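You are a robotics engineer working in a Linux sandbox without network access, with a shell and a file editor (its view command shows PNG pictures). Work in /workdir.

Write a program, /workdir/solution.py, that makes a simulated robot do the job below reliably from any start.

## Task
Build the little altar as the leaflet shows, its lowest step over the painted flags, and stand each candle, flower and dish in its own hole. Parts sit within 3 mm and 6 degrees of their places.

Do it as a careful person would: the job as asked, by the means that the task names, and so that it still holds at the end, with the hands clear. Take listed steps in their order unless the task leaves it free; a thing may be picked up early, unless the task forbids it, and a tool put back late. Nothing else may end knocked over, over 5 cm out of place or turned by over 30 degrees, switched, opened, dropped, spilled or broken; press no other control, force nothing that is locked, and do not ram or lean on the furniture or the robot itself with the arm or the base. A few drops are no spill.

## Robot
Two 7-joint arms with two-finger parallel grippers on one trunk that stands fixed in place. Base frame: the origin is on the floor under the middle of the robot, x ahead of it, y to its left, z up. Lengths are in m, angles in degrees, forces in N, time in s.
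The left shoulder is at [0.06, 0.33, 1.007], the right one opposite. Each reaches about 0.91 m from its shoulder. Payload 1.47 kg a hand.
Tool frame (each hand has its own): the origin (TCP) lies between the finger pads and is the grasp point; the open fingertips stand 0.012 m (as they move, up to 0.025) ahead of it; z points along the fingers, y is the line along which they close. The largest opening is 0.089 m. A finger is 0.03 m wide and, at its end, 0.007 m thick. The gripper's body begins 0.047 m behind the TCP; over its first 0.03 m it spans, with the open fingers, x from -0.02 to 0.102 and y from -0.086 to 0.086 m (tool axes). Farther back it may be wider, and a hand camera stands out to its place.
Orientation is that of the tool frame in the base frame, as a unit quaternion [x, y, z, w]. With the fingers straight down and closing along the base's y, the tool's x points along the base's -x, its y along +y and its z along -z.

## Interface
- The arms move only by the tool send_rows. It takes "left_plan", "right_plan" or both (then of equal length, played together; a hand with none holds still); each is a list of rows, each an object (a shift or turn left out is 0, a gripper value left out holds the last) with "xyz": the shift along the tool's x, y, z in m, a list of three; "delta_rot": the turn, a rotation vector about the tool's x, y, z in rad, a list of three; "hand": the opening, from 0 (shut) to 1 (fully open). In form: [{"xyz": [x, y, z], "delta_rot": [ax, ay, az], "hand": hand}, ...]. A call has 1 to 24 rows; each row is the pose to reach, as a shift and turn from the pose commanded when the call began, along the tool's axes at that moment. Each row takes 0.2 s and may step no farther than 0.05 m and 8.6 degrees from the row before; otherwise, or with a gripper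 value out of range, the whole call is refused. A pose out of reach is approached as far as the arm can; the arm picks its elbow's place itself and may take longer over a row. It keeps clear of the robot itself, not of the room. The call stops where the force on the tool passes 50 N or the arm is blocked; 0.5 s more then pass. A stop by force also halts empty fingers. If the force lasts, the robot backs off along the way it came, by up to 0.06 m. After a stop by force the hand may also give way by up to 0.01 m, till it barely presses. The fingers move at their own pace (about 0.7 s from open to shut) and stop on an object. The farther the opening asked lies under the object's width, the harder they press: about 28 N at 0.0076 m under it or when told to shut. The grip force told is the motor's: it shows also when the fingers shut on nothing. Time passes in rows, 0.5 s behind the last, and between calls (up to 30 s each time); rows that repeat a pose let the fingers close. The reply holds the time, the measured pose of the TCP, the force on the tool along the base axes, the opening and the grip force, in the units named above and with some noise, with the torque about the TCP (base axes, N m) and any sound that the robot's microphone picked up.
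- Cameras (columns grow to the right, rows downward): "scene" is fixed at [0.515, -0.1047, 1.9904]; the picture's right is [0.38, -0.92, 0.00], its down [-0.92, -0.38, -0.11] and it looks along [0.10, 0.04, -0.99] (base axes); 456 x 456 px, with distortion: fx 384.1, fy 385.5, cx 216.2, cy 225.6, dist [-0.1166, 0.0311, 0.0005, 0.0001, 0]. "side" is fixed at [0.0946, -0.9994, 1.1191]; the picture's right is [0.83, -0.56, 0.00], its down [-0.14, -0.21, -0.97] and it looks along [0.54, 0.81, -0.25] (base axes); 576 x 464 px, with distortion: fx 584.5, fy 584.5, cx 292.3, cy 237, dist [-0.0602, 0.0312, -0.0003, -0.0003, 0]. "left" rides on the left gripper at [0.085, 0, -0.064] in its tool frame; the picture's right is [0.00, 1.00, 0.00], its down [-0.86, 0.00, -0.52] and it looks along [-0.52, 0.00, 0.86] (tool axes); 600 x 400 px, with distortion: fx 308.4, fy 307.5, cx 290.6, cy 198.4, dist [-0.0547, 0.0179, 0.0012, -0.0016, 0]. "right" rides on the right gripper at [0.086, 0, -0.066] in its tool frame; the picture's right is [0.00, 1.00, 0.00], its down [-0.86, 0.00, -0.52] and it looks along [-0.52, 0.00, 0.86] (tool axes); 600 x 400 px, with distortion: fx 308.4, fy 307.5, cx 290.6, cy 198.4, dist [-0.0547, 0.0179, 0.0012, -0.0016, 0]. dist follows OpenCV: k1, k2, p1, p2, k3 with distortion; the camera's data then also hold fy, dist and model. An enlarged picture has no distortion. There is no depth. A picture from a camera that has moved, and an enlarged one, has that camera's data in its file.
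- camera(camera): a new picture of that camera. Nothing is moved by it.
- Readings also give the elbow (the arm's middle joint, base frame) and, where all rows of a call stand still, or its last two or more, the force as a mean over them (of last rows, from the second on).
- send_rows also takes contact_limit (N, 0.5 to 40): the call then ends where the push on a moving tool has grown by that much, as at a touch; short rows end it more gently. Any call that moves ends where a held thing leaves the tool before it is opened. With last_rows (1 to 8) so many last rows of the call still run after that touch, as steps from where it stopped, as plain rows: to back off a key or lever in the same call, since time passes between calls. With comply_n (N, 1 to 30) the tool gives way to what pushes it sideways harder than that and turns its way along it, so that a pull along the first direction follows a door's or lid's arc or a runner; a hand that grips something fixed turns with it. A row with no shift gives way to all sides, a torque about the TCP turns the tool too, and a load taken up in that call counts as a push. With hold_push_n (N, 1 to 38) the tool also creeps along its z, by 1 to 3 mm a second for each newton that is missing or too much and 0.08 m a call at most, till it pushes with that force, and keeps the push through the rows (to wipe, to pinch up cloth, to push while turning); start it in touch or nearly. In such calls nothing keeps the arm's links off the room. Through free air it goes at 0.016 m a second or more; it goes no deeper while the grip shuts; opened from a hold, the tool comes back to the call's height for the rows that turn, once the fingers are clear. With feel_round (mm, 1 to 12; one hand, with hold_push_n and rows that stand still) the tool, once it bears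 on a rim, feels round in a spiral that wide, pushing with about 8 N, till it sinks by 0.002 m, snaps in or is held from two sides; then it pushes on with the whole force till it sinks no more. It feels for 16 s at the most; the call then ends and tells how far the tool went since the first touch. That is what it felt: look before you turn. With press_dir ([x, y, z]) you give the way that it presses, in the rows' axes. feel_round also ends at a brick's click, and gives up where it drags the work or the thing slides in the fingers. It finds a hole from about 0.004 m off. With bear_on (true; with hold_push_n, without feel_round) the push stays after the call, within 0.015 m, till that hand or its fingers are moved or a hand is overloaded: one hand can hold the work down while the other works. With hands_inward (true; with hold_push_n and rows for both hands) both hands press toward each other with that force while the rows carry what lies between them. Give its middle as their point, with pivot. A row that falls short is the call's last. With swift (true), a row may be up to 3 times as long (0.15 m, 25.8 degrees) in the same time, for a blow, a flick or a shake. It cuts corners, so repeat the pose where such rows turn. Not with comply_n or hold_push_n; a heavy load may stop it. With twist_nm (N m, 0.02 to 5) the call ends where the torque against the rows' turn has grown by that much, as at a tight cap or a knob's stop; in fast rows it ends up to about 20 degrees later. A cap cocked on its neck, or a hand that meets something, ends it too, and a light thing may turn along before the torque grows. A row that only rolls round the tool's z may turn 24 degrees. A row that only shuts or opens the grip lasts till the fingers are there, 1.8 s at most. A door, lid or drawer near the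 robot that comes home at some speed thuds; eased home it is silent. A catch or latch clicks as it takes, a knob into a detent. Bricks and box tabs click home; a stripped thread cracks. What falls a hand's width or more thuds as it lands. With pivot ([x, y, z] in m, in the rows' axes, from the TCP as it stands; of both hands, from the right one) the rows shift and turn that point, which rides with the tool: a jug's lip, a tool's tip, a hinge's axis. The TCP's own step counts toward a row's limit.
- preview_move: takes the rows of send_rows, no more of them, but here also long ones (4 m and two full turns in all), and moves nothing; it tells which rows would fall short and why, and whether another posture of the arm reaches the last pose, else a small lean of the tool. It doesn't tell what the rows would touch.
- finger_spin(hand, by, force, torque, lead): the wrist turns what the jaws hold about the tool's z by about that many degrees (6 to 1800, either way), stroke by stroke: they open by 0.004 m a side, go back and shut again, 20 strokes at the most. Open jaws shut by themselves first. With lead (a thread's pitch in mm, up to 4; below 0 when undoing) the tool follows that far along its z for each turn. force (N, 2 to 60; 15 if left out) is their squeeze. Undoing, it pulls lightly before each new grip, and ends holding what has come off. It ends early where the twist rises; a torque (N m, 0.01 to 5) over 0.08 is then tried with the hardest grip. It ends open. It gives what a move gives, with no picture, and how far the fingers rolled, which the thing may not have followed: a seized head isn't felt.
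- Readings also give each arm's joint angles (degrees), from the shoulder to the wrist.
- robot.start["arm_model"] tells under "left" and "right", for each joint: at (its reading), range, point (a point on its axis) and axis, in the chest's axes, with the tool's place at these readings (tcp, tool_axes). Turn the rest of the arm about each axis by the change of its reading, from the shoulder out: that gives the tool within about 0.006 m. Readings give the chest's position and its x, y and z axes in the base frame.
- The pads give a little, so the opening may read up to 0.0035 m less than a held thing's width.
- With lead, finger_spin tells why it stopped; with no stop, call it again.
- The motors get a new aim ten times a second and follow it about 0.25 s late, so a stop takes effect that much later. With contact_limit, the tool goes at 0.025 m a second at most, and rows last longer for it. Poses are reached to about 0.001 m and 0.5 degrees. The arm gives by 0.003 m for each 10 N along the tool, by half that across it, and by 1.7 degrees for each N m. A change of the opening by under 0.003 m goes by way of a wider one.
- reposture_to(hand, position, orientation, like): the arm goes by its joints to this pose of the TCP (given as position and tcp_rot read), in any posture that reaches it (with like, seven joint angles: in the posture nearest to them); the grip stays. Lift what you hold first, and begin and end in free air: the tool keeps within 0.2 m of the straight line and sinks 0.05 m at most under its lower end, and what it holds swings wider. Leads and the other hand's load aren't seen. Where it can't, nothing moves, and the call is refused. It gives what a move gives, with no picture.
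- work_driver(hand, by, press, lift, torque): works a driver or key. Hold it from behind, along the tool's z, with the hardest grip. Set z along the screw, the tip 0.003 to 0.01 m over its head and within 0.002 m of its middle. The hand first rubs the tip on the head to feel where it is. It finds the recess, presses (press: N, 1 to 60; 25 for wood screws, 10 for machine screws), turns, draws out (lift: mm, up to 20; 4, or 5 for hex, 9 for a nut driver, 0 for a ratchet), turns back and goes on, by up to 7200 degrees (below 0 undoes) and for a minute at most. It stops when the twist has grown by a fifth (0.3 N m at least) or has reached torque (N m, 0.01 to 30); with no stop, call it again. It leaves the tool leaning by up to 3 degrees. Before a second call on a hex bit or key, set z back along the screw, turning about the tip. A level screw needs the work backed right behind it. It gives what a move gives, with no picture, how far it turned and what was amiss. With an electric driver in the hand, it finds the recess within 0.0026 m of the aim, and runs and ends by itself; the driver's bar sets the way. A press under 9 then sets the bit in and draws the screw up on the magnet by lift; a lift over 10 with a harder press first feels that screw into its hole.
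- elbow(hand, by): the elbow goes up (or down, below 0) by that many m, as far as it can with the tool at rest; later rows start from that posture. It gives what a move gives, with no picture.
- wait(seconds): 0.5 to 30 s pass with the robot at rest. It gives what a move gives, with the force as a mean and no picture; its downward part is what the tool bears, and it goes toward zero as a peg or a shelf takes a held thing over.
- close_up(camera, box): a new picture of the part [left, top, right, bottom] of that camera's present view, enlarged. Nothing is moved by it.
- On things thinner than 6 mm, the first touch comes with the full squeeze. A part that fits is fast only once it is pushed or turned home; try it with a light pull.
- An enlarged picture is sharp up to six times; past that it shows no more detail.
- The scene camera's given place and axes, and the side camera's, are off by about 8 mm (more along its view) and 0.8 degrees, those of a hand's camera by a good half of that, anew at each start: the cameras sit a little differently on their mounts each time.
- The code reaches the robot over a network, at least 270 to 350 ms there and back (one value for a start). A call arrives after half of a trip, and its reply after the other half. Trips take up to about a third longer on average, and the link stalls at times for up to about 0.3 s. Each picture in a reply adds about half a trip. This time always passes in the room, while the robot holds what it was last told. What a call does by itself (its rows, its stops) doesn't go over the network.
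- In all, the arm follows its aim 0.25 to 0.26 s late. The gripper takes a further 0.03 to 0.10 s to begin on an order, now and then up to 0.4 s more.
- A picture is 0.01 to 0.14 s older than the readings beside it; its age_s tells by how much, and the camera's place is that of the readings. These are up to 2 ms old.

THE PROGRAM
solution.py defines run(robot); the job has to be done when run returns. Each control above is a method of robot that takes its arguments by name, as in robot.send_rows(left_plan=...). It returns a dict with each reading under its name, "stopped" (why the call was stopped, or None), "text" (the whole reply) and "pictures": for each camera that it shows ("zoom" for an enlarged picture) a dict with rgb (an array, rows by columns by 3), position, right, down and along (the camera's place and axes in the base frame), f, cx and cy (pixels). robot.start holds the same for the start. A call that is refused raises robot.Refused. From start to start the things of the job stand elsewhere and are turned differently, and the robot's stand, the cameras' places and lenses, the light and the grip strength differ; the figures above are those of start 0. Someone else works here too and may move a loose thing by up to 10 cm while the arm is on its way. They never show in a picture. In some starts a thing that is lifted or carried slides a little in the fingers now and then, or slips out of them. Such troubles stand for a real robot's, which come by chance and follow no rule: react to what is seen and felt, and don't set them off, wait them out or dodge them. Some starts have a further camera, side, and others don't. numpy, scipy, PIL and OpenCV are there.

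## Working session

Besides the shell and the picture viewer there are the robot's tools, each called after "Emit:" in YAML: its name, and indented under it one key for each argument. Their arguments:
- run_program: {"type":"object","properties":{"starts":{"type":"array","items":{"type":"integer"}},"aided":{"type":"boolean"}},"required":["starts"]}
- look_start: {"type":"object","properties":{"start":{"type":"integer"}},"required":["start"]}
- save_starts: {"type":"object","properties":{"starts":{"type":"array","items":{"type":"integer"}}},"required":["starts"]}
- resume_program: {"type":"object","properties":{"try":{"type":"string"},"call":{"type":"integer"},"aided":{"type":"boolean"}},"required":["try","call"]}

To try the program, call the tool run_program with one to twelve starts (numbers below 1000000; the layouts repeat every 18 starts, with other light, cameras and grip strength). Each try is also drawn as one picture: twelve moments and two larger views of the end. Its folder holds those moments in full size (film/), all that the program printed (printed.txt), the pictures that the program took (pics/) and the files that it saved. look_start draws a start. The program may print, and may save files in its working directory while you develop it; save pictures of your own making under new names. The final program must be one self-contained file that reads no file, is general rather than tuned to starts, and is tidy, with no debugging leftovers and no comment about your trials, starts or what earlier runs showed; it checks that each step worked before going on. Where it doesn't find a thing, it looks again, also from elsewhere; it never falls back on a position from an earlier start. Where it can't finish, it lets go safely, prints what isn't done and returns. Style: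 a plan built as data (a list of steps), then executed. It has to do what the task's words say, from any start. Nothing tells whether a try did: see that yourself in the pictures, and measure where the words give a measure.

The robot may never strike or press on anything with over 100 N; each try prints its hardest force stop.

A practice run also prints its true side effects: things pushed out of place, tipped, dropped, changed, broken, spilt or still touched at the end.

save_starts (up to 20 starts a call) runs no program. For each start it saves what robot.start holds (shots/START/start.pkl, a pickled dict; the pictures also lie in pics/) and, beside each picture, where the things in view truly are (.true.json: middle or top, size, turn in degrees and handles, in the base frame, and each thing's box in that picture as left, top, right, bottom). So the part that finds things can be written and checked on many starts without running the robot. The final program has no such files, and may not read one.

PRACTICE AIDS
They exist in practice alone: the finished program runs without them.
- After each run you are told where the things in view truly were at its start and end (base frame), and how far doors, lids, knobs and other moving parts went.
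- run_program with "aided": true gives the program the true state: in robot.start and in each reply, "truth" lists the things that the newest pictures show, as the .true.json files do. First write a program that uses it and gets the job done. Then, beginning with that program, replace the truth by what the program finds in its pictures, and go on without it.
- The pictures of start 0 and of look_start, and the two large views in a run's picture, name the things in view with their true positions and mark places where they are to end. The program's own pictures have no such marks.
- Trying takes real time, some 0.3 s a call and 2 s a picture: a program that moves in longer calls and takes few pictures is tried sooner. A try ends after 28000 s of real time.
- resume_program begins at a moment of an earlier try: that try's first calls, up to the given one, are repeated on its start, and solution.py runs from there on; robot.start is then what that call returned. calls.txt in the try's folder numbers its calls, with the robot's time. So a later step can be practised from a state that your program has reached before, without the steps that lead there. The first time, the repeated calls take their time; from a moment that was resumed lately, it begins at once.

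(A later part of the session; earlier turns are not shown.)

```bash
cd /workdir; cat src/h_sight.py src/g_world.py
```

```text
# ---------------------------------------------------------------- keeping track of the parts

# The kit, in the order in which it is looked for: colour, kind, number, height as laid out (mm).
KIT = [("brown", "base", 1, 0), ("purple", "purple step", 1, 12), ("pink", "pink step", 1, 12),
       ("orange", "orange step", 1, 12), ("wood", "side", 2, 20), ("yellow", "marigold", 2, 16),
       ("green", "arch", 1, 0), ("green", "cross", 1, 16), ("blue", "candle", 2, 16), ("cream", "bowl", 2, 6),
       ("red", "pot", 1, 6), ("wood", "post", 2, 16), ("white", "candle", 2, 16)]

# The least support for a part that is where it was expected, for one found elsewhere, and for no doubt left.
SEEN, FOUND, SURE = 0.26, 0.44, 0.62

# How the parts lie that have fallen over.
FALLEN = {"side": [about("x", 90), about("x", -90)], "arch": [about("y", 94.5)], "cross": [about("y", 94)],
          "marigold": [about("y", 82)], "post": [about("y", 90)], "candle": [about("y", 93.3)],
          "bowl": [about("y", 48)], "pot": [about("y", 48)]}


def spread(part, shift):
    """How far a resting part may be from where it is thought to be."""
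    if part.fallen:
        return doubt(shift, 5)
    if "step" in part.kind:
        return doubt(shift, [1, 5, 3], part.pose[:3, :3])
    return doubt(shift, [0.005, 0.005, 3] if part.kind == "base" else [0.03, 0.03, 6])


def grip_spread(part, tool):
    """How far a held part may be from where it is thought to be: flat pads leave it three ways to move."""
    bulging = part.kind in ("marigold", "bowl", "pot")
    across, roll = 0.5 if bulging else 0.04, 1.0 if bulging or "step" in part.kind else 0.04
    return doubt([2, across, 2], [roll, 2, roll if part.kind in ROUND else 0.04], tool[:3, :3])


class Sight(World):
    """Finds the parts and measures them again before they are touched."""

    def tour(self):
        """Pictures of the whole table: from the scene camera, and from both hands in turn."""
        above = [self.shoot(["scene"], patch(WORKSPACE + [0, y, 0], 0.215))[0] for y in (0.3, -0.03, -0.36)]
        rounds = []
        for hand, y in (("right", -0.27), ("left", 0.17)):
            if not self.busy(hand):
                rounds.append(self.look_round(hand, WORKSPACE + [0.1 * self.whim(), y + 0.2 * self.whim(), 0.02], 5))
                self.go_home(hand)
        return above, [view for views in itertools.zip_longest(*rounds) for view in views if view]

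    def survey(self):
        """Finds the whole kit, how the cameras sit and where the table is free."""
        for hand in HANDS:
            self.arms.reposture(hand, HOME[hand])
        above, close = self.tour()
        self.learn_table_colour(above + close)
        found, missing = [], []
        for colour, kind, _, height in KIT[:4]:
            rests, finds = resting(kind, TABLE_HEIGHT + height * MM, sunk=True), []
            for view in above + close[:4]:
                if view in above or not any(find.support > FOUND for find in finds):
                    finds += search(Part(colour, kind), [view], rests, found, doubt([9, 9, 3], [0.01, 0.01, 5]),
                                    WORKSPACE, 0.7, count=2)
            if not any(find.support > FOUND for find in finds):
                raise Trouble(f"no {kind} is in sight")
            found.append(max(finds, key=lambda find: find.support))
            note(kind, round(found[-1].support, 2), found[-1].pose[:3, 3])  # DEV
        for _ in range(2):
            calibrate(above + close, found, lambda part: spread(part, 30))
        for colour, kind, number, height in KIT[4:]:
            rests = resting(kind, found[0].pose[2, 3] + height * MM, sunk=True)
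            for _ in range(number):
                for scouts, count in ((4, 3), (len(close), 8)):
                    finds = search(Part(colour, kind), close, rests, found, doubt([6, 6, 4], [0.03, 0.03, 6]),
                                   WORKSPACE, 0.7, scouts, count)
                    note(colour, kind, [(round(find.support, 2), find.pose[:3, 3].round(3)) for find in finds[:2]])  # DEV
                    if finds and finds[0].support > FOUND:
                        found.append(finds[0])
                        break
                else:
                    missing.append(Part(colour, kind, pose(None, WORKSPACE)))
        bodies = [Body([part], spread(part, 8)) for part in found]
        fit(above + close, bodies, found, 3 * MM, list(self.cameras.values()))
        note("survey", [(p.kind[:4], round(p.support, 2)) for p in found])  # DEV
        self.base, self.parts, self.lost = found[0], found, missing
        self.table = Table(self.base.pose[2, 3], above + close, found)
        self.face_flags(close)

    def learn_table_colour(self, views):
        spots = np.stack(np.mgrid[-34:38, -120:110, :1], -1).reshape(-1, 3) * 5 * MM + WORKSPACE
        for camera in self.cameras.values():
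            colours = []
            for view in (view for view in views if view.camera is camera):
                pixels = view.project(spots)[0]
                colours.append(sample(view.rgb, pixels)[view.contains(pixels) & ~view.hidden(spots, [])])
            camera.table_colour = commonest(np.vstack(colours))

    def face_flags(self, views):
        """Turns the base's frame so that its -x is toward the face with the painted flags."""
        painted = {}
        for side in (-1, 1):
            face = apply(self.base.pose, np.stack(np.mgrid[:1, -120:121:2, 6:18:2], -1).reshape(-1, 3) * MM
                         + [side * 0.105, 0, 0])
            for view in views:
                if unit(view.pose[:3, 3] - face.mean(0)) @ self.base.pose[:3, 0] * side > 0.15:
                    pixels = view.project(face)[0]
                    shown = view.contains(pixels) & ~view.hidden(face, self.others(self.base))
                    logs = np.log(sample(view.rgb, pixels)[shown] / view.camera.table_colour + 0.1)
                    painted.setdefault(side, []).extend(np.ptp(logs, axis=1) > 0.35)
        share = {side: np.mean(painted[side]) if len(painted.get(side, ())) > 100 else 0.08 for side in (-1, 1)}
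        note("flags", share)  # DEV
        if share[1] > share[-1]:
            self.base.pose = self.base.pose @ pose(about("z", 180))

    def refit(self, part, views):
        """Measures a loose part where it is thought to be; tells whether it is there."""
        trial = replace(part)
        covariance = doubt([4, 4, 1], 0.01) + spread(part, 0.1) / 4
        fit(views, [Body([trial], covariance)], self.others(part), 6 * MM)
        note("refit", part.kind, round(trial.support, 2), change(trial.pose, part.pose))  # DEV
        if trial.support > SEEN:
            part.pose, part.support = trial.pose, trial.support
        return trial.support > SEEN

    def altar_body(self, parts, shift=4, degrees=2):
        return Body(parts, doubt([shift, shift, 0.7], [0.01, 0.01, degrees]), self.altar)

    def refit_altar(self, views, reach=8 * MM):
        """Measures the altar where it is thought to be; tells whether it is there."""
        body, before = self.altar_body(self.altar[:6]), [part.pose for part in self.altar]
        found = fit(views, [body], self.parts, reach)
        note("altar", round(support(found), 2), change(body.pose, body.prior))  # DEV
        if support(found) < SEEN:
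            for part, T in zip(self.altar, before):
                part.pose = T
        return support(found) >= SEEN

    def rests(self, part):
        """The ways in which a part may have come to rest, in groups of one height and lean; likeliest first."""
        if part in self.altar:
            yield resting(part.kind, part.pose[2, 3], sunk=True)
            return
        laid_out = next(height for _, kind, _, height in KIT if kind == part.kind)
        yield resting(part.kind, self.table.height + laid_out * MM, sunk=True)
        for height in [0, 19] + [slot.place[2] + 8 for slot in self.mounted if "step" in slot.kind]:
            for lean in FALLEN.get(part.kind, []):
                yield resting(part.kind, self.table.height + height * MM, lean)
            if height != laid_out:
                yield resting(part.kind, self.table.height + height * MM, sunk=True)

    def settled(self, part, views):
        """A part as it is found close to its last pose, where it may have sunk or be stuck askew."""
        extent = np.abs(part.shape.corners).max(0)
        steps = [5 * MM / max(extent[2], reach) for reach in extent[1::-1]]
        leans = [part.pose @ pose(turn(np.r_[np.multiply(steps, counts), 0]))
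                 for counts in itertools.product(range(-2, 3), repeat=2)]
        shifts = np.stack(np.mgrid[-8:9:2, -8:9:2, -30:15:2], -1).reshape(-1, 3) * MM
        trial = replace(part, sunk=not part.fallen, shaded=False)
        trial.pose = lock_on(views, trial, leans, shifts, self.parts)
        fit(views, [Body([trial], doubt(4, 4))], self.parts, 6 * MM)
        note("settled", round(trial.support, 2), change(trial.pose, part.pose))  # DEV
        return replace(trial, support=0) if any(overlap(trial, other) for other in self.parts) else trial

    def seek(self, part):
        """A part as it is found anew, first near its last place and then all over the table."""
        free = [hand for hand in HANDS if not self.busy(hand)]
        for hand in free:
            self.go_home(hand)
        known = self.others(*self.altar) if part in self.altar else self.parts
        best = replace(part, support=0)
        for wide in (False, True):
            if wide:
                near, (above, close) = WORKSPACE, self.tour()
                views = close + above
            else:
                near = np.r_[part.middle[:2], (part.middle[2] + self.table.height) / 2]
                views = self.look_round(max(free, key=lambda hand: SIGN[hand] * near[1]), near, 4, 0.17)
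                if part not in self.altar:
                    best = self.settled(part, views)
            keep("seek", views, known)  # DEV
            for rests in self.rests(part):
                if best.support > 0.75:
                    break
                model = Part(part.colour, part.kind, rests[0], sunk=tilt(rests[0]) < 30)
                turns = doubt([6, 6, 5], 5) if "step" in part.kind else spread(model, [6, 6, 5])
                finds = search(model, views, rests, known, turns, near, 0.7 if wide else 0.22,
                               count=3 if model.fallen else 6)
                finds = [find for find in finds if not (find.fallen and self.table.takes_up(find.cloud))]
                note("seek", part, round(tilt(rests[0])), rests[0][2, 3].round(3), [(round(c.support, 2), c.middle.round(3)) for c in finds[:2]])  # DEV
                best = max([best] + finds, key=lambda find: find.support)
            if best.support > (FOUND if wide else SURE):
                return best
        raise Trouble(f"the {part} isn't to be seen")

    def find_lost(self):
        while self.lost:
            self.parts.append(replace(self.seek(self.lost[0]), strayed=True))
            del self.lost[0]

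    def find_altar(self):
        """Finds the altar anew by its lowest step or, before that is on, by its base."""
        mark = next((part for part in self.altar if part.kind == "purple step"), self.base)
        found = nearest_alike(mark.kind, self.seek(mark).pose, mark.pose)
        self.altar_body([mark]).move(difference(found, mark.pose) * [1, 1, 0, 0, 0, 1])

    def carriers(self, part):
        """The mounted parts that tell best where a part's seat is."""
        kinds = (CARRIER[part.kind],) + ("purple step", "orange step") * (part.kind == "pink step")
        return [other for other in self.altar if other.kind in kinds and other is not part]

    def gauge(self, slot, cameras):
        """Measures the held part and its seat side by side; tells whether the seat is there."""
        held, seat = self.held, self.seat(slot)
        part, others = held.part, self.others(held.part)
        views = self.shoot(cameras, np.vstack([part.cloud, apply(seat, part.shape.cloud), patch(seat[:3, 3], 0.035)]))
        tool, believed = self.arms.tool(held.hand), part.pose
        covariance, shifts = grip_spread(part, tool), grid(tool[:3, 0], tool[:3, 2], 0.018, 1.5 * MM)
        swings = [tool @ pose(about("y", degrees)) @ held.in_hand for degrees in range(-30, 31, 3)]
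        guessed = [lock_on(views, part, swings[first:first + 7], shifts, others) for first in (0, 7, 14)]
        scored = []
        for T in [believed] + guessed:
            trial = replace(part, pose=T)
            score = evidence(fit(views, [Body([trial], covariance)], others, 4 * MM))
            scored.append((score + 12, believed) if T is believed else (score, trial.pose))
            note("  trial", round(trial.support, 2), round(score), change(trial.pose, believed))  # DEV
        part.pose = max(scored, key=lambda entry: entry[0])[1]
        mounts = [view.slacken(*slack) for view, slack in zip(views, ((0.5, 0.15), (1.5, 0.3)))]
        bodies = [Body([part], covariance), self.altar_body(self.carriers(part))]
        found = fit(views, bodies, self.parts, 5 * MM, mounts)
        carried = support([contour for contour in found if contour.part is not part])
        note("gauge", round(part.support, 2), change(part.pose, believed), round(carried, 2), change(bodies[1].pose, bodies[1].prior))  # DEV
        keep("gauge", views, self.parts)  # DEV
        if part.support > SEEN:
            held.in_hand = inverse(tool) @ part.pose
        self.follow()
        return carried > SEEN

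    def sits(self, part, slot, views):
        """Whether the views show a part well within its slot's tolerance."""
        trial = replace(part, pose=nearest_alike(part.kind, self.seat(slot), part.pose), shaded=True)
        views = [copy.copy(view) for view in views]
        mounts = [view.slacken(1.0, 0.2) for view in views]
        bodies = [Body([trial], doubt([1.5, 1.5, 3], 2)), self.altar_body(self.carriers(part), 2, 1)]
        fit(views, bodies, self.others(part) + [trial], 5 * MM, mounts)
        error = difference(trial.pose, nearest_alike(part.kind, self.seat(slot), trial.pose))
        note("misfit", round(trial.support, 2), change(trial.pose, nearest_alike(part.kind, self.seat(slot), trial.pose)), part)  # DEV
        keep("misfit", views, self.others(part) + [trial])  # DEV
        return trial.support > SURE and np.linalg.norm(error[:3]) < 2.7 * MM and np.linalg.norm(error[3:]) < 5 * DEG


# ---------------------------------------------------------------- the hands among the things

TABLE_HEIGHT = 0.74        # a first guess; the survey measures it
WORKSPACE = np.array([0.73, 0.0, TABLE_HEIGHT])
HOME = {hand: pose(tool_axes(0, 10), (0.42, 0.42 * SIGN[hand], 1.05)) for hand in HANDS}

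# How far a part goes into or onto what carries it, and what that is.
DEPTH = {kind: (8 if "step" in kind else {"side": 18, "bowl": 6, "pot": 6}.get(kind, 12)) * MM for kind in SHAPES}
CARRIER = {"side": "base", "purple step": "side", "orange step": "side", "pink step": "side",
           "cross": "pink step", "marigold": "pink step", "post": "pink step", "arch": "post",
           "candle": "orange step", "bowl": "purple step", "pot": "purple step"}


@dataclass(frozen=True)
class Slot:
    """A place on the altar: mm from the table under the base's middle; the painted flags are toward -x."""
    colour: str
    kind: str
    place: tuple

    def __str__(self):
        return f"{Part(self.colour, self.kind)} at {self.place}"


def patch(point, radius):
    """The corners of a level square round a point."""
    return point + np.c_[rectangle(radius, radius), np.zeros(4)]


class World:
    """Where the parts and the hands are, and moves and pictures that take account of them."""

    def __init__(self, robot):
        self.arms = Arms(robot)
        self.cameras = {"left": Camera(), "right": Camera(), "scene": Camera(2 * Camera().doubt)}
        self.lenses = {name: View(robot.start["pictures"][name], self.cameras[name]) for name in self.cameras}
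        self.eyes = {hand: inverse(self.arms.tool(hand)) @ self.lenses[hand].given for hand in HANDS}
        self.table = self.base = None
        self.parts, self.lost, self.mounted = [], [], {}
        self.held = None       # the transfer of the part that is in a hand
        self.setbacks, self.dice = 0, np.random.default_rng(0)

    @property
    def altar(self):
        return [self.base, *self.mounted.values()]

    @property
    def loose(self):
        return [part for part in self.parts if part not in self.altar]

    def seat(self, slot):
        return self.base.pose @ pose(None, np.array(slot.place) * MM)

    def others(self, *parts):
        return [part for part in self.parts if part not in parts]

    def obstacles(self, *but):
        return Obstacles(self.table, self.others(*but) + self.lost)

    def busy(self, hand):
        return self.held is not None and self.held.hand == hand

    def whim(self):
        """A bit of chance in a choice of viewpoints, so that a step that is tried again sees things anew."""
        return 0.25 * min(self.setbacks, 2) * self.dice.normal()

    def lose(self, part):
        self.parts.remove(part)
        self.lost.append(part)

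    def follow(self):
        """Brings the held part along with its hand, and notices when it has slipped out."""
        held = self.held
        if held:
            held.part.pose = self.arms.tool(held.hand) @ held.in_hand
            if self.arms.opening(held.hand) < held.grasp.width - 5 * MM:
                self.held = None
                self.lose(held.part)
                raise Trouble(f"the {held.part} slipped out of the fingers")

    def lens(self, name):
        """A camera's whole view as it is now, without a picture."""
        lens = self.lenses[name]
        if name in HANDS:
            lens.given = self.arms.tool(name) @ self.eyes[name]
        return lens

    def shoot(self, names, points=None, margin=0.015):
        """Lets the arms come to rest and takes these cameras' pictures, enlarged to hold the points and a margin."""
        self.arms.call("wait", seconds=0.5)
        self.follow()
        blockers = [(gripper_solid(self.arms.opening(hand)), self.arms.tool(hand)) for hand in HANDS]
        views = []
        for name in names:
            lens = self.lens(name)
            low, high = np.zeros(2), lens.size - 1.0
            if points is not None:
                pixels, depth = lens.project(points)
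                spare = (margin * lens.f / depth)[:, None]
                low, high = np.clip((pixels - spare).min(0), low, high), np.clip((pixels + spare).max(0), low, high)
            half = np.clip(((high - low) / lens.size).max(), 1 / 5, 0.99) * lens.size / 2
            middle = np.clip((low + high) / 2, half, lens.size - half)
            reply = self.arms.call("close_up", camera=name, box=np.r_[middle - half, middle + half].tolist())
            views.append(View(reply["pictures"]["zoom"], self.cameras[name], blockers))
        return views

    def vantages(self, hand, point, leans, distances):
        """The tool poses within reach that have a point in the middle of the hand's picture, with their strain."""
        eye, found = self.eyes[hand], []
        for yaw, lean, distance in itertools.product(range(-180, 180, 15), leans, distances):
            axes = tool_axes(yaw, lean)
            T = pose(axes, point - axes @ (eye[:3, 3] + distance * eye[:3, 2]))
            found.append((Posture(hand, T).strain, T))
        return [(strain, T) for strain, T in found if strain < 6]

    def way(self, hand, goal, opening, start=None):
        """A route for a hand and its load, and how near it comes to the other arm."""
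        start = self.arms.aims[hand] if start is None else start
        part = self.held.part if self.busy(hand) else None
        load = part and apply(self.held.in_hand, part.shape.cloud)
        way = self.obstacles(part).route(hand, start, goal, opening, load) if self.table else [start, goal, goal]
        other = arm_balls(OTHER[hand], self.arms.tool(OTHER[hand]))
        poses = [T for A, B in zip([start] + way, way) for T in between(hand, A, B, 0.04, 15)]
        return way, min(arms_apart(arm_balls(hand, T), other) for T in poses)

    def travel(self, hand, goal, opening=None):
        """Goes up, over and down to a pose; the way down ends at a touch."""
        homeward = goal is HOME[hand]
        if self.arms.twisted(hand) and not homeward and not self.busy(hand):
            self.go_home(hand)
        way, apart = self.way(hand, goal, max(self.arms.opening(hand), opening or 0))
        if apart < 10 * MM and not homeward and not self.busy(OTHER[hand]):
            self.go_home(OTHER[hand])
        self.move(hand, way[:1], 0.015)
        self.move(hand, way[1:-1], 0.03 if self.busy(hand) else 0.045, opening=opening)
        if way[-2][2, 3] > goal[2, 3] + 2 * MM:
            self.move(hand, [goal], 5 * MM, contact_limit=7)

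    def move(self, hand, way, shift, degrees=7.0, **options):
        """Moves through some poses; a stop short of the last is a trouble."""
        error = difference(way[0], self.arms.aims[hand])
        if len(way) > 1 or np.linalg.norm(error[:3]) > 1 * MM or np.linalg.norm(error[3:]) > 0.5 * DEG:
            stopped = self.arms.move(hand, way, shift, degrees, **options)
            self.follow()
            if stopped and np.linalg.norm(difference(way[-1], self.arms.tool(hand))[:3]) > 3 * MM:
                raise Trouble(f"the {hand} hand was stopped: {stopped}")

    def go_home(self, hand):
        self.travel(hand, HOME[hand])
        if self.arms.twisted(hand, 12):
            self.arms.reposture(hand, HOME[hand])

    def look_round(self, hand, point, count, radius=None):
        """Pictures of a place from straight above and from as many different sides as the hand can reach."""
        choice = [(strain, T) for strain, T in self.vantages(hand, point, (-5, 10, 31, 42), (0.30, 0.35, 0.40))
                  if T[2, 3] > point[2] + 0.17]
        if self.table:
            obstacles, other = self.obstacles(), arm_balls(OTHER[hand], self.arms.tool(OTHER[hand]))
            choice = [(strain + 3 * self.whim(), T) for strain, T in choice
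                      if min(obstacles.gaps(T, FULL_OPENING).min(), arms_apart(arm_balls(hand, T), other)) > 25 * MM]
        chosen = []
        while choice and len(chosen) < count:
            def merit(strain, T):
                sight = T[:3, :3] @ self.eyes[hand][:3, 2]
                if not chosen:
                    return 5 * T[2, 3] - 10 * sight[2] - 0.3 * strain
                apart = [np.linalg.norm(difference(T, B)[3:]) / 3
                         + np.linalg.norm(sight - B[:3, :3] @ self.eyes[hand][:3, 2]) for B in chosen]
                return min(apart) - 0.1 * strain
            chosen.append(max(choice, key=lambda option: merit(*option))[1])
        views = {}
        for index in np.argsort([Posture(hand, T).joints[6] for T in chosen]):
            self.travel(hand, chosen[index], FULL_OPENING)
            views[index] = self.shoot([hand], None if radius is None else patch(point, radius))[0]
        return [views[index] for index in sorted(views)]

    def watch(self, hand, point, probes):
        """Brings the other hand's camera to where it sees the probes from the side; names the cameras that see them."""
        watcher, tool = OTHER[hand], self.arms.tool(hand)
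        own = unit((point - (tool @ self.eyes[hand])[:3, 3])[:2])
        solids = [(p.shape, p.pose) for p in self.parts] + [(gripper_solid(self.arms.opening(hand)), tool)]
        balls, obstacles, options = arm_balls(hand, tool), self.obstacles(), []
        for strain, T in self.vantages(watcher, point, (-32, -22, -12, 0), (0.25, 0.30, 0.36, 0.43)):
            eye = (T @ self.eyes[watcher])[:3, 3]
            sight, distance = unit(point - eye), np.linalg.norm(point - eye)
            if arms_apart(arm_balls(watcher, T), balls) > 25 * MM and obstacles.gaps(T, FULL_OPENING).min() > 20 * MM:
                rays, length = unit(probes - eye), np.linalg.norm(probes - eye, axis=1)
                hit = np.min([solid.first_hit(apply(inverse(P), eye), rays @ P[:3, :3]) for solid, P in solids], axis=0)
                aside = sight[0] * own[1] - sight[1] * own[0]
                cost = 3 * (hit < length - 12 * MM).mean() - 2 * aside ** 2 + 3 * distance + 0.15 * strain
                options.append((cost + self.whim(), T))
        for _, T in sorted(options, key=lambda option: option[0])[:12]:
            direct = not self.arms.twisted(watcher) and self.way(watcher, T, FULL_OPENING)[1] > 12 * MM
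            if direct or self.way(watcher, T, FULL_OPENING, HOME[watcher])[1] > 12 * MM:
                if not direct:
                    self.go_home(watcher)
                self.travel(watcher, T, FULL_OPENING)
                return hand, watcher
        return (hand,)
```

```bash
cd /workdir; cat src/c_fit.py src/d_find.py
```

```text
# ---------------------------------------------------------------- measuring in pictures

@dataclass(eq=False)
class Part:
    colour: str
    kind: str
    pose: np.ndarray = None
    sunk: bool = True          # its peg or tongue is hidden in a hole
    shaded: bool = False       # it is held, and its colour dimmed by the hand
    strayed: bool = False      # it has been lost and found again
    support: float = 0.0       # how well the pictures bore out its last fit, 0 to 1

    def __str__(self):
        return self.kind if self.colour in self.kind else f"{self.colour} {self.kind}"

    @property
    def shape(self):
        return SHAPES[self.kind]

    @property
    def fallen(self):
        return tilt(self.pose) > 30

    @property
    def middle(self):
        return apply(self.pose, self.shape.middle)

    @property
    def cloud(self):
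        return apply(self.pose, self.shape.cloud)

    @property
    def skin(self):
        return apply(self.pose, self.shape.skin)


@dataclass(eq=False)
class Camera:
    """What is learnt about one camera: how it really sits, and the colour in which it shows the table."""
    doubt: np.ndarray = field(default_factory=lambda: np.r_[[8 * MM] * 3, [0.8 * DEG] * 3])
    mount: np.ndarray = field(default_factory=pose)
    table_colour: np.ndarray = None


class View:
    """One undistorted picture, with the grippers that may hide things in it."""

    def __init__(self, picture, camera, blockers=()):
        self.rgb = np.asarray(picture["rgb"], np.float32)
        self.size = np.array(self.rgb.shape[1::-1])
        self.f = picture["f"]
        self.centre = np.array([picture["cx"], picture["cy"]])
        axes = np.array([picture["right"], picture["down"], picture["along"]]).T
        self.given = pose(Rotation.from_matrix(axes).as_matrix(), picture["position"])
        self.camera, self.blockers = camera, list(blockers)
        self.maps = {}

    @property
    def pose(self):
        return self.given @ self.camera.mount

    def project(self, points):
        local = apply(inverse(self.pose), points)
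        depth = np.maximum(local[..., 2], 1e-3)
        return local[..., :2] / depth[..., None] * self.f + self.centre, depth

    def slacken(self, shift, degrees):
        """Lets this view alone shift a little in a fit, so that only what it shows side by side counts."""
        self.given = self.pose
        self.camera = Camera(np.r_[[shift * MM] * 3, [degrees * DEG] * 3], table_colour=self.camera.table_colour)
        return self.camera

    def at_height(self, pixels, z):
        T = self.pose
        rays = np.c_[(pixels - self.centre) / self.f, np.ones(len(pixels))] @ T[:3, :3].T
        return T[:3, 3] + rays * ((z - T[2, 3]) / np.minimum(rays[:, 2], -1e-3))[:, None]

    def contains(self, pixels, border=4):
        return ((pixels > border) & (pixels < self.size - 1 - border)).all(-1)

    def hidden(self, points, parts, grippers=True):
        eye = self.pose[:3, 3]
        rays, length = unit(points - eye), np.linalg.norm(points - eye, axis=1)
        hit = np.full(len(points), np.inf)
        for solid, T in self.blockers * grippers + [(p.shape, p.pose) for p in parts]:
            hit = np.minimum(hit, solid.first_hit(apply(inverse(T), eye), rays @ T[:3, :3]))
        return hit < length - 1.5 * MM


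def sample(image, pixels):
    """An image's values at an array of pixel places."""
    grid = pixels.reshape(len(pixels), -1, 2).astype(np.float32)
    values = cv2.remap(image, grid, None, cv2.INTER_LINEAR, borderMode=cv2.BORDER_REPLICATE)
    return values.reshape(pixels.shape[:-1] + image.shape[2:])


class Contour:
    """The edge points of a part that a view should show, with their normals pointing off the part."""

    def __init__(self, view, part, others=(), whole=False):
        shape, T = part.shape, part.pose
        sight = unit(apply(inverse(T), view.pose[:3, 3]) - shape.points)
        first, second = (shape.first * sight).sum(1), (shape.second * sight).sum(1)
        outline = np.where(shape.rim, first > 0.2, first * second < 0)
        crease = shape.sharp & ~shape.rim & (first > 0.15) & (second > 0.15)
        pick = np.flatnonzero((outline | crease) & ((shape.points[:, 2] > -1e-4) | (not part.sunk)))
        across = np.cross(shape.tangents[pick], sight[pick])
        length = shape.lengths[pick] * np.linalg.norm(across, axis=1)
        outward = shape.second[pick] + ~shape.rim[pick, None] * shape.first[pick]
        across = unit(across * np.sign((across * outward).sum(1))[:, None]) @ T[:3, :3].T
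        points = apply(T, shape.points[pick])
        pixels, depth = view.project(points)
        seen = (view.contains(pixels) | whole) & (depth > 0.02)
        seen[seen] = ~view.hidden(points[seen] + 0.4 * MM * across[seen], [part, *others], not whole)
        self.view, self.part, pick = view, part, pick[seen]
        self.local, self.outline, self.painted = shape.points[pick], outline[pick], shape.painted[pick]
        self.unsure = 0.5 * (part.shaded | ~self.painted)
        self.length, self.pixels, self.scale = length[seen], pixels[seen], view.f / depth[seen]
        self.slack = np.where(shape.lumpy[pick], 2.5 * MM, 0)
        tangent = unit(view.project(points[seen] + 1e-4 * shape.tangents[pick] @ T[:3, :3].T)[0] - self.pixels)
        self.normals = tangent[:, ::-1] * [1, -1]
        off = view.project(points[seen] + 1e-4 * across[seen])[0] - self.pixels
        self.normals *= np.sign((self.normals * off).sum(1))[:, None]

    def scan(self, reach):
        """Lists the picture's edges across each point: how far off they lie (px) and how much they count."""
        count = int(np.clip((reach + self.slack.max()) * np.median(self.scale), 3, 70)) + 3
        steps = np.arange(-count, count + 1.0)
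        line = self.pixels[:, None] + steps[:, None] * self.normals[:, None]
        side = self.normals[:, None, ::-1] * [1, -1]
        colours = np.mean([sample(self.view.rgb, line + k * side) for k in (-1.5, 0, 1.5)], axis=0)
        slope = np.linalg.norm(colours[:, 2:] - colours[:, :-2], axis=2)
        before, peak, after = slope[:, :-2], slope[:, 1:-1], slope[:, 2:]
        fine = 0.5 * (before - after) / np.minimum(before - 2 * peak + after, -1e-3)
        contrast = peak / (np.linalg.norm(colours[:, 2:-2], axis=2) + 30)
        strength = np.where((peak >= before) & (peak > after), contrast ** 2 / (contrast ** 2 + 0.1 ** 2), 0)
        like = likeness(colours, self.part.colour, self.view.camera) * self.painted[:, None]
        inside, outside = np.maximum(like[:, :-4], self.unsure[:, None]), like[:, 4:]
        strength *= np.where(self.outline[:, None], (0.15 + 0.85 * inside) * (1 - 0.72 * outside), 0.4 * inside + 0.05)
        self.offsets = steps[2:-2] + np.clip(fine, -0.5, 0.5)
        self.strength = strength * self.view.contains(line[:, 2:-2], 1)

    def offset(self):
        """How far each point has moved along its normal since the scan, in px."""
        return ((self.view.project(apply(self.part.pose, self.local))[0] - self.pixels) * self.normals).sum(1)

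    def match(self, width):
        """The gap (px) from each point to its likeliest edge within about width (m), and its weight."""
        gaps = self.offsets - self.offset()[:, None]
        score = self.strength * np.exp(-0.5 * (gaps / np.maximum((width + self.slack) * self.scale, 0.8)[:, None]) ** 2)
        best = np.arange(len(score)), score.argmax(1)
        return gaps[best], score[best]

    def pin(self, part):
        """Keeps just the edges that match now, as what this view says about that part."""
        gap, score = self.match(0.5 * MM)
        self.offsets, self.strength, self.part = (gap + self.offset())[:, None], score[:, None], part

    def pull(self):
        """The points in the base frame, and how their offsets change as they move there."""
        T, points = self.view.pose, apply(self.part.pose, self.local)
        lean = -((self.pixels - self.view.centre) / self.view.f * self.normals).sum(1)
        return points, np.c_[self.normals, lean] @ T[:3, :3].T * self.scale[:, None]


def doubt(shift, degrees, axes=None):
    """The covariance of a pose from its spreads in mm and degrees, along the given axes."""
    spread = np.diag(np.r_[np.broadcast_to(shift, 3) * MM, np.broadcast_to(degrees, 3) * DEG] ** 2)
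    axes = np.kron(np.eye(2), np.eye(3) if axes is None else axes)
    return axes @ spread @ axes.T


class Body:
    """Parts that move as one in a fit, and how far they may be from where they are thought to be.

    Riders move along, but their edges aren't used.
    """

    def __init__(self, parts, covariance, riders=()):
        self.parts, self.covariance = list(parts), covariance
        self.riders = [part for part in riders if part not in self.parts]
        self.prior, self.weight = self.pose.copy(), np.linalg.inv(covariance)

    @property
    def pose(self):
        return self.parts[0].pose

    def move(self, step):
        rotation, origin = turn(step[3:]), self.pose[:3, 3]
        change = pose(rotation, origin + step[:3] - rotation @ origin)
        for part in self.parts + self.riders:
            part.pose = change @ part.pose


def contours(views, parts, scene, reach):
    found = [Contour(view, part, [p for p in scene if p is not part]) for view in views for part in parts
             if view.contains(view.project(part.cloud)[0]).any()]
    found = [c for c in found if len(c.pixels) > 3]
    for contour in found:
        contour.scan(reach)
    return found


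def solve(found, bodies, cameras, widths):
    """Moves the bodies, and the cameras' mounts, till the contours lie on the edges that they scanned."""
    size = 6 * (len(bodies) + len(cameras))
    slot = {part: i for i, body in enumerate(bodies) for part in body.parts}
    slot.update({camera: len(bodies) + i for i, camera in enumerate(cameras)})
    spans = np.arange(size).reshape(-1, 6)
    for width in widths:
        normal, right = np.zeros((size, size)), np.zeros(size)
        for body, span in zip(bodies, spans):
            normal[np.ix_(span, span)], right[span] = body.weight, body.weight @ difference(body.prior, body.pose)
        for camera in cameras:
            span = spans[slot[camera]]
            normal[span, span], right[span] = camera.doubt ** -2, difference(pose(), camera.mount) / camera.doubt ** 2
        for c in found:
            gap, score = c.match(width)
            points, pull = c.pull()
            rows = np.c_[pull, np.cross(points - bodies[slot[c.part]].pose[:3, 3], pull)]
            span = spans[slot[c.part]]
            if c.view.camera in cameras:
                eye, axes = c.view.pose[:3, 3], c.view.given[:3, :3]
                rows = np.c_[rows, -pull @ axes, -np.cross(points - eye, pull) @ axes]
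                span = np.r_[span, spans[slot[c.view.camera]]]
            noise = (0.5 * min(width, 2 * MM) + c.slack) * c.scale
            weight = score * c.length / (6 * MM) / (0.3 ** 2 + noise ** 2)
            normal[np.ix_(span, span)] += (rows.T * weight) @ rows
            right[span] += (rows.T * weight) @ gap
        covariance = np.linalg.inv(normal)
        step = covariance @ right
        for body, span in zip(bodies, spans):
            body.move(step[span])
            body.covariance = covariance[np.ix_(span, span)]
        for camera in cameras:
            camera.mount = moved(camera.mount, step[spans[slot[camera]]])


def fit(views, bodies, scene, reach, cameras=()):
    """Lays the bodies' edges on those in the views, from at most about reach away."""
    parts = [part for body in bodies for part in body.parts]
    for widths in (np.geomspace(reach / 2, 0.6 * MM, 7), np.geomspace(1.0 * MM, 0.3 * MM, 5)):
        found = contours(views, parts, scene, 2.5 * widths[0])
        solve(found, bodies, cameras, widths)
    for part in parts:
        part.support = support([c for c in found if c.part is part])
    return found


def support(found, width=0.5 * MM):
    """The share of the outline in view that lies on fitting edges."""
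    shown = sum((c.length * c.outline * np.minimum(c.match(width)[1] / 0.4, 1)).sum() for c in found)
    return shown / (sum((c.length * c.outline).sum() for c in found) + 10 * MM)


def evidence(found):
    """The length (mm) of model edge that lies on fitting edges, less that which doesn't."""
    total = 0.0
    for c in found:
        hit = np.minimum(c.match(0.5 * MM)[1] / 0.4, 1)
        total += c.length @ np.where(c.outline, hit - np.where(c.painted, 0.55, 0.3), 0.5 * hit - 0.15)
    return total / MM


# ---------------------------------------------------------------- finding parts

# A colour is a line, from shade to glare, through (log red/green, log blue/green, log brightness), all
# taken relative to the table's colour; before the line stand its tolerances in hue and in brightness.
COLOURS = {
    "purple": (0.10, 0.6, [(0.2, 0.75, -0.6), (0.2, 1.02, 0.1), (-0.08, 0.5, 0.55)]),
    "pink": (0.10, 0.6, [(0.9, 0.55, -0.4), (0.8, 0.8, 0.35), (0.08, 0.38, 0.9)]),
    "orange": (0.08, 0.35, [(0.55, -1.2, -0.4), (0.43, -0.7, 0.1), (0.33, -0.25, 0.4), (0.03, 0.13, 0.9)]),
    "green": (0.12, 0.6, [(-1.0, -0.42, -0.4), (-0.55, -0.25, -0.4), (-0.7, -0.15, 0), (-0.38, 0.17, 0.6)]),
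    "blue": (0.12, 0.6, [(-0.35, 0.55, -0.7), (-0.57, 0.82, 0), (-0.35, 0.6, 0.5)]),
    "yellow": (0.09, 0.5, [(0.42, -1.15, -0.4), (0.26, -0.8, 0.25)]),
    "red": (0.09, 0.4, [(0.7, -0.3, -0.6), (0.5, -0.1, 0), (0.25, 0.05, 0.4)]),
    "white": (0.05, 0.25, [(-0.21, 0.22, 1.0), (-0.16, 0.18, 0.55), (-0.08, 0.08, 0.2)]),
    "cream": (0.06, 0.25, [(-0.21, 0.16, 1.0), (-0.1, -0.15, 0.65), (0.05, -0.5, 0)]),
    "wood": (0.05, 0.2, [(-0.16, 0.09, 0.85), (-0.14, 0.03, 0.55), (-0.08, -0.04, 0.25)]),
    "brown": (0.045, 0.25, [(-0.04, 0.16, 0), (0.04, 0.09, -0.25)]),
    "table": (0.04, 0.2, [(0, 0, 0.2), (0.02, -0.03, -0.4)]),
}


def likeness(colours, name, camera):
    """How well each pixel's colour fits the named one, 0 to 1."""
    hue, light, line = COLOURS[name]
    logs = np.log(colours / camera.table_colour + 0.03)
    scale = np.array([hue, hue, light], np.float32)
    x = np.stack([logs[..., 0] - logs[..., 1], logs[..., 2] - logs[..., 1], logs.mean(-1)], -1) / scale
    line = np.array(line, np.float32) / scale
    square = np.inf
    for a, b in zip(line, line[1:]):
        share = np.clip((x - a) @ (b - a) / ((b - a) @ (b - a)), 0, 1)
        square = np.minimum(square, ((x - a - share[..., None] * (b - a)) ** 2).sum(-1))
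    return np.exp(-0.5 * square).astype(np.float32)


def colour_map(view, name):
    if name not in view.maps:
        view.maps[name] = likeness(cv2.GaussianBlur(view.rgb, (0, 0), 0.7), name, view.camera)
    return view.maps[name]


def direction_map(view, blur):
    """The picture's edges as (cos, sin) of twice their normal's angle, widened by blur px."""
    if blur not in view.maps:
        logs = np.log(cv2.GaussianBlur(view.rgb, (0, 0), 0.7) + 20)
        gx, gy = (cv2.Sobel(logs, cv2.CV_32F, *order) / 8 for order in ((1, 0), (0, 1)))
        tensor = np.dstack([(gx * gx - gy * gy).sum(2), (2 * gx * gy).sum(2), (gx * gx + gy * gy).sum(2)])
        tensor = cv2.GaussianBlur(tensor, (0, 0), blur)
        view.maps[blur] = tensor[..., :2] / (tensor[..., 2:] + 0.004 / blur)
    return view.maps[blur]


def unclaimed(view, parts):
    """The pixels in which neither a gripper nor one of these parts is expected."""
    mask = np.ones(view.rgb.shape[:2], np.uint8)
    for solid, T in view.blockers + [(p.shape, p.pose) for p in parts]:
        for hull in solid.hulls:
            pixels, depth = view.project(apply(T, hull.points))
            if depth.min() > 0.01:
                cv2.fillConvexPoly(mask, cv2.convexHull(pixels.clip(-9999, 9999).round().astype(np.int32)), 0)
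    return mask > 0


def grain(part):
    """How closely a part's possible places must be tried."""
    return np.clip(part.shape.radius / 40, 1.5 * MM, 4 * MM)


def outline_scores(view, part, shifts, others=None):
    """How well a part's outline fits the view after each of some small shifts. others may hide it."""
    contour = Contour(view, part, others or (), whole=others is None)
    pick = np.flatnonzero(contour.outline)
    if len(pick) < 8:
        return np.zeros(len(shifts))
    length = contour.length[pick].cumsum()
    pick = pick[np.searchsorted(length, (np.arange(48) + 0.5) / 48 * length[-1])]
    normal, apart = contour.normals[pick], np.maximum(2.5 * MM * contour.scale[pick, None], 2)
    at = view.project(apply(part.pose, contour.local[pick]) + shifts[:, None])[0]
    twice = np.c_[normal[:, 0] ** 2 - normal[:, 1] ** 2, 2 * normal[:, 0] * normal[:, 1]]
    blur = int(np.clip(round(0.8 * grain(part) * np.median(contour.scale)), 1, 8))
    edge = np.maximum((sample(direction_map(view, blur), at) * twice).sum(2), 0)
    inside, outside = (sample(colour_map(view, part.colour), at + k * apart * normal) * contour.painted[pick]
                       for k in (-1, 1))
    inside = np.maximum(inside, contour.unsure[pick])
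    return (edge * (0.25 + 0.75 * inside) * (1 - 0.5 * outside) * view.contains(at)).mean(1)


def grid(first, second, reach, spacing):
    """Shifts in the plane of two directions."""
    steps = np.arange(-round(reach / spacing), round(reach / spacing) + 1) * spacing
    return (steps[:, None, None] * first + steps[:, None] * second).reshape(-1, 3)


def lock_on(views, part, poses, shifts, others=None):
    """Of some poses, each with each shift, the one at which the views together show the part best."""
    scored = []
    for T in poses:
        score = sum(outline_scores(view, replace(part, pose=T), shifts, others) for view in views)
        scored.append((score.max(), shifted(T, shifts[score.argmax()])))
    return max(scored, key=lambda entry: entry[0])[1]


def guesses(view, part, rests, known, near, radius, count):
    """The likeliest poses of a part in one view. rests: its possible poses, but for their x and y."""
    height = apply(rests[0], ANCHORS[part.kind])[2]
    scale = view.f / view.project(view.at_height(view.size[None] / 2, height))[1][0]
    stride = max(1, round(grain(part) * scale))
    coloured = (colour_map(view, part.colour) > 0.45) & unclaimed(view, known)
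    seeds = view.at_height(np.argwhere(coloured[::stride, ::stride])[:, ::-1] * stride, height)
    reach = np.min([np.linalg.norm((seeds - shoulder(hand))[:, :2], axis=1) for hand in HANDS], axis=0)
    seeds = seeds[(np.linalg.norm(seeds[:, :2] - near[:2], axis=1) < radius) & (reach < 0.87)]
    tiles, found = (seeds[:, :2] // 0.08) @ [1, 1000], []
    for tile, rest in itertools.product(np.unique(tiles), rests):
        places = (seeds[tiles == tile] - apply(rest, ANCHORS[part.kind])) * [1, 1, 0]
        score = outline_scores(view, replace(part, pose=shifted(rest, places.mean(0))), places - places.mean(0))
        for _ in range(3):
            best = score.argmax()
            found.append((score[best], shifted(rest, places[best])))
            score = np.where(np.linalg.norm(places - places[best], axis=1) < 0.02, 0, score)
    chosen = []
    for score, T in sorted(found, key=lambda guess: -guess[0]):
        if score > 0.12 and len(chosen) < count and not any(alike(part, T, other, 8 * MM) for other in chosen):
            chosen.append(T)
    return chosen


def alike(part, A, B, within):
    """Whether a part fills the same room at both poses."""
    points = apply(inverse(B) @ A, part.shape.cloud[::7])
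    return part.shape.distance(points).max() < within


# A point of each part whose pixel has the part's colour from any side.
ANCHORS = {kind: np.array(point) * MM for kind, point in {
    "base": (0, 0, 22), "side": (30, 0, 35), "purple step": (0, 34, 8), "orange step": (0, 0, 8),
    "pink step": (0, 30, 8), "marigold": (0, 0, 33), "cross": (0, 0, 70), "post": (0, 0, 60),
    "arch": (0, 0, 71), "candle": (0, 0, 38), "bowl": (0, 0, 20), "pot": (0, 0, 22)}.items()}


def commonest(colours):
    """The colour that most of these pixels share."""
    logs = np.log(colours + 2)
    x = np.c_[logs[:, 0] - logs[:, 1], logs[:, 2] - logs[:, 1], logs.mean(1) / 8] / 0.035
    tried = x[::max(1, len(x) // 150)]
    best = tried[np.argmax([(np.abs(x - t).max(1) < 1).sum() for t in tried])]
    return np.median(colours[np.abs(x - best).max(1) < 1.3], axis=0)


def resting(kind, level, lean=np.eye(3), sunk=False):
    """A part's poses, all the way round, when it leans like that and rests on a surface at that height."""
    shape = SHAPES[kind]
    height = level - (0 if sunk else (shape.corners @ lean[2]).min())
    upright = lean[2, 2] > 0.99 or lean[2, 2] < -0.99
    if upright and kind in ROUND:
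        return [pose(lean, (0, 0, height))]
    span = 180 if upright and kind != "side" else 360
    count = int(span * DEG * shape.radius / (9 * MM))
    return [pose(about("z", yaw) @ lean, (0, 0, height)) for yaw in np.linspace(-span / 2, span / 2, count, False)]


ROUND = ("marigold", "post", "candle", "bowl", "pot")


def search(part, views, rests, known, spread, near, radius, scouts=4, count=3):
    """Copies of a part, fitted wherever the first views (scouts) seem to show one; the best comes first."""
    tried, found = [], []
    shifts = grid(*np.eye(3)[:2], 0.25 * part.shape.radius, grain(part))
    for view in views[:scouts]:
        for T in guesses(view, part, rests, known, near, radius, count):
            T = lock_on(views, part, [T], shifts, known)
            if not any(alike(part, T, other, 3 * MM) for other in tried):
                trial = replace(part, pose=T)
                fit(views, [Body([trial], spread)], known, max(6 * MM, 0.07 * part.shape.radius))
                tried += [T, trial.pose]
                if not any(overlap(trial, other) for other in known):
                    found.append(trial)
    best = []
    for trial in sorted(found, key=lambda p: -p.support):
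        if not any(overlap(trial, other) for other in best):
            best.append(trial)
    return best


def overlap(a, b):
    """Whether two parts reach deep into each other."""
    if np.linalg.norm(a.middle - b.middle) > a.shape.radius + b.shape.radius:
        return False
    depth = b.shape.distance(apply(inverse(b.pose) @ a.pose, a.shape.cloud[a.shape.cloud[:, 2] >= 0]))
    return (depth < -2.5 * MM).mean() > 0.03 or (a.kind == b.kind and (depth < 3 * MM).mean() > 0.3)


def calibrate(views, landmarks, spread):
    """Finds how the views' cameras sit: matches each landmark in each view alone, then all together."""
    pinned = []
    for view, part in itertools.product(views, landmarks):
        if view.contains(view.project(part.cloud)[0]).mean() < 0.3:
            continue
        trial = replace(part, pose=lock_on([view], part, [part.pose], grid(*np.eye(3)[:2], 45 * MM, 3 * MM)))
        others = [other for other in landmarks if other is not part]
        found = fit([view], [Body([trial], spread(part) + doubt(5, 0.5))], others, 12 * MM)
        if trial.support > 0.55:
            found[0].pin(part)
            pinned += found
    cameras = list({view.camera for view in views})
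    solve(pinned, [Body([part], spread(part)) for part in landmarks], cameras, np.geomspace(60 * MM, 0.5 * MM, 12))
    return pinned
```

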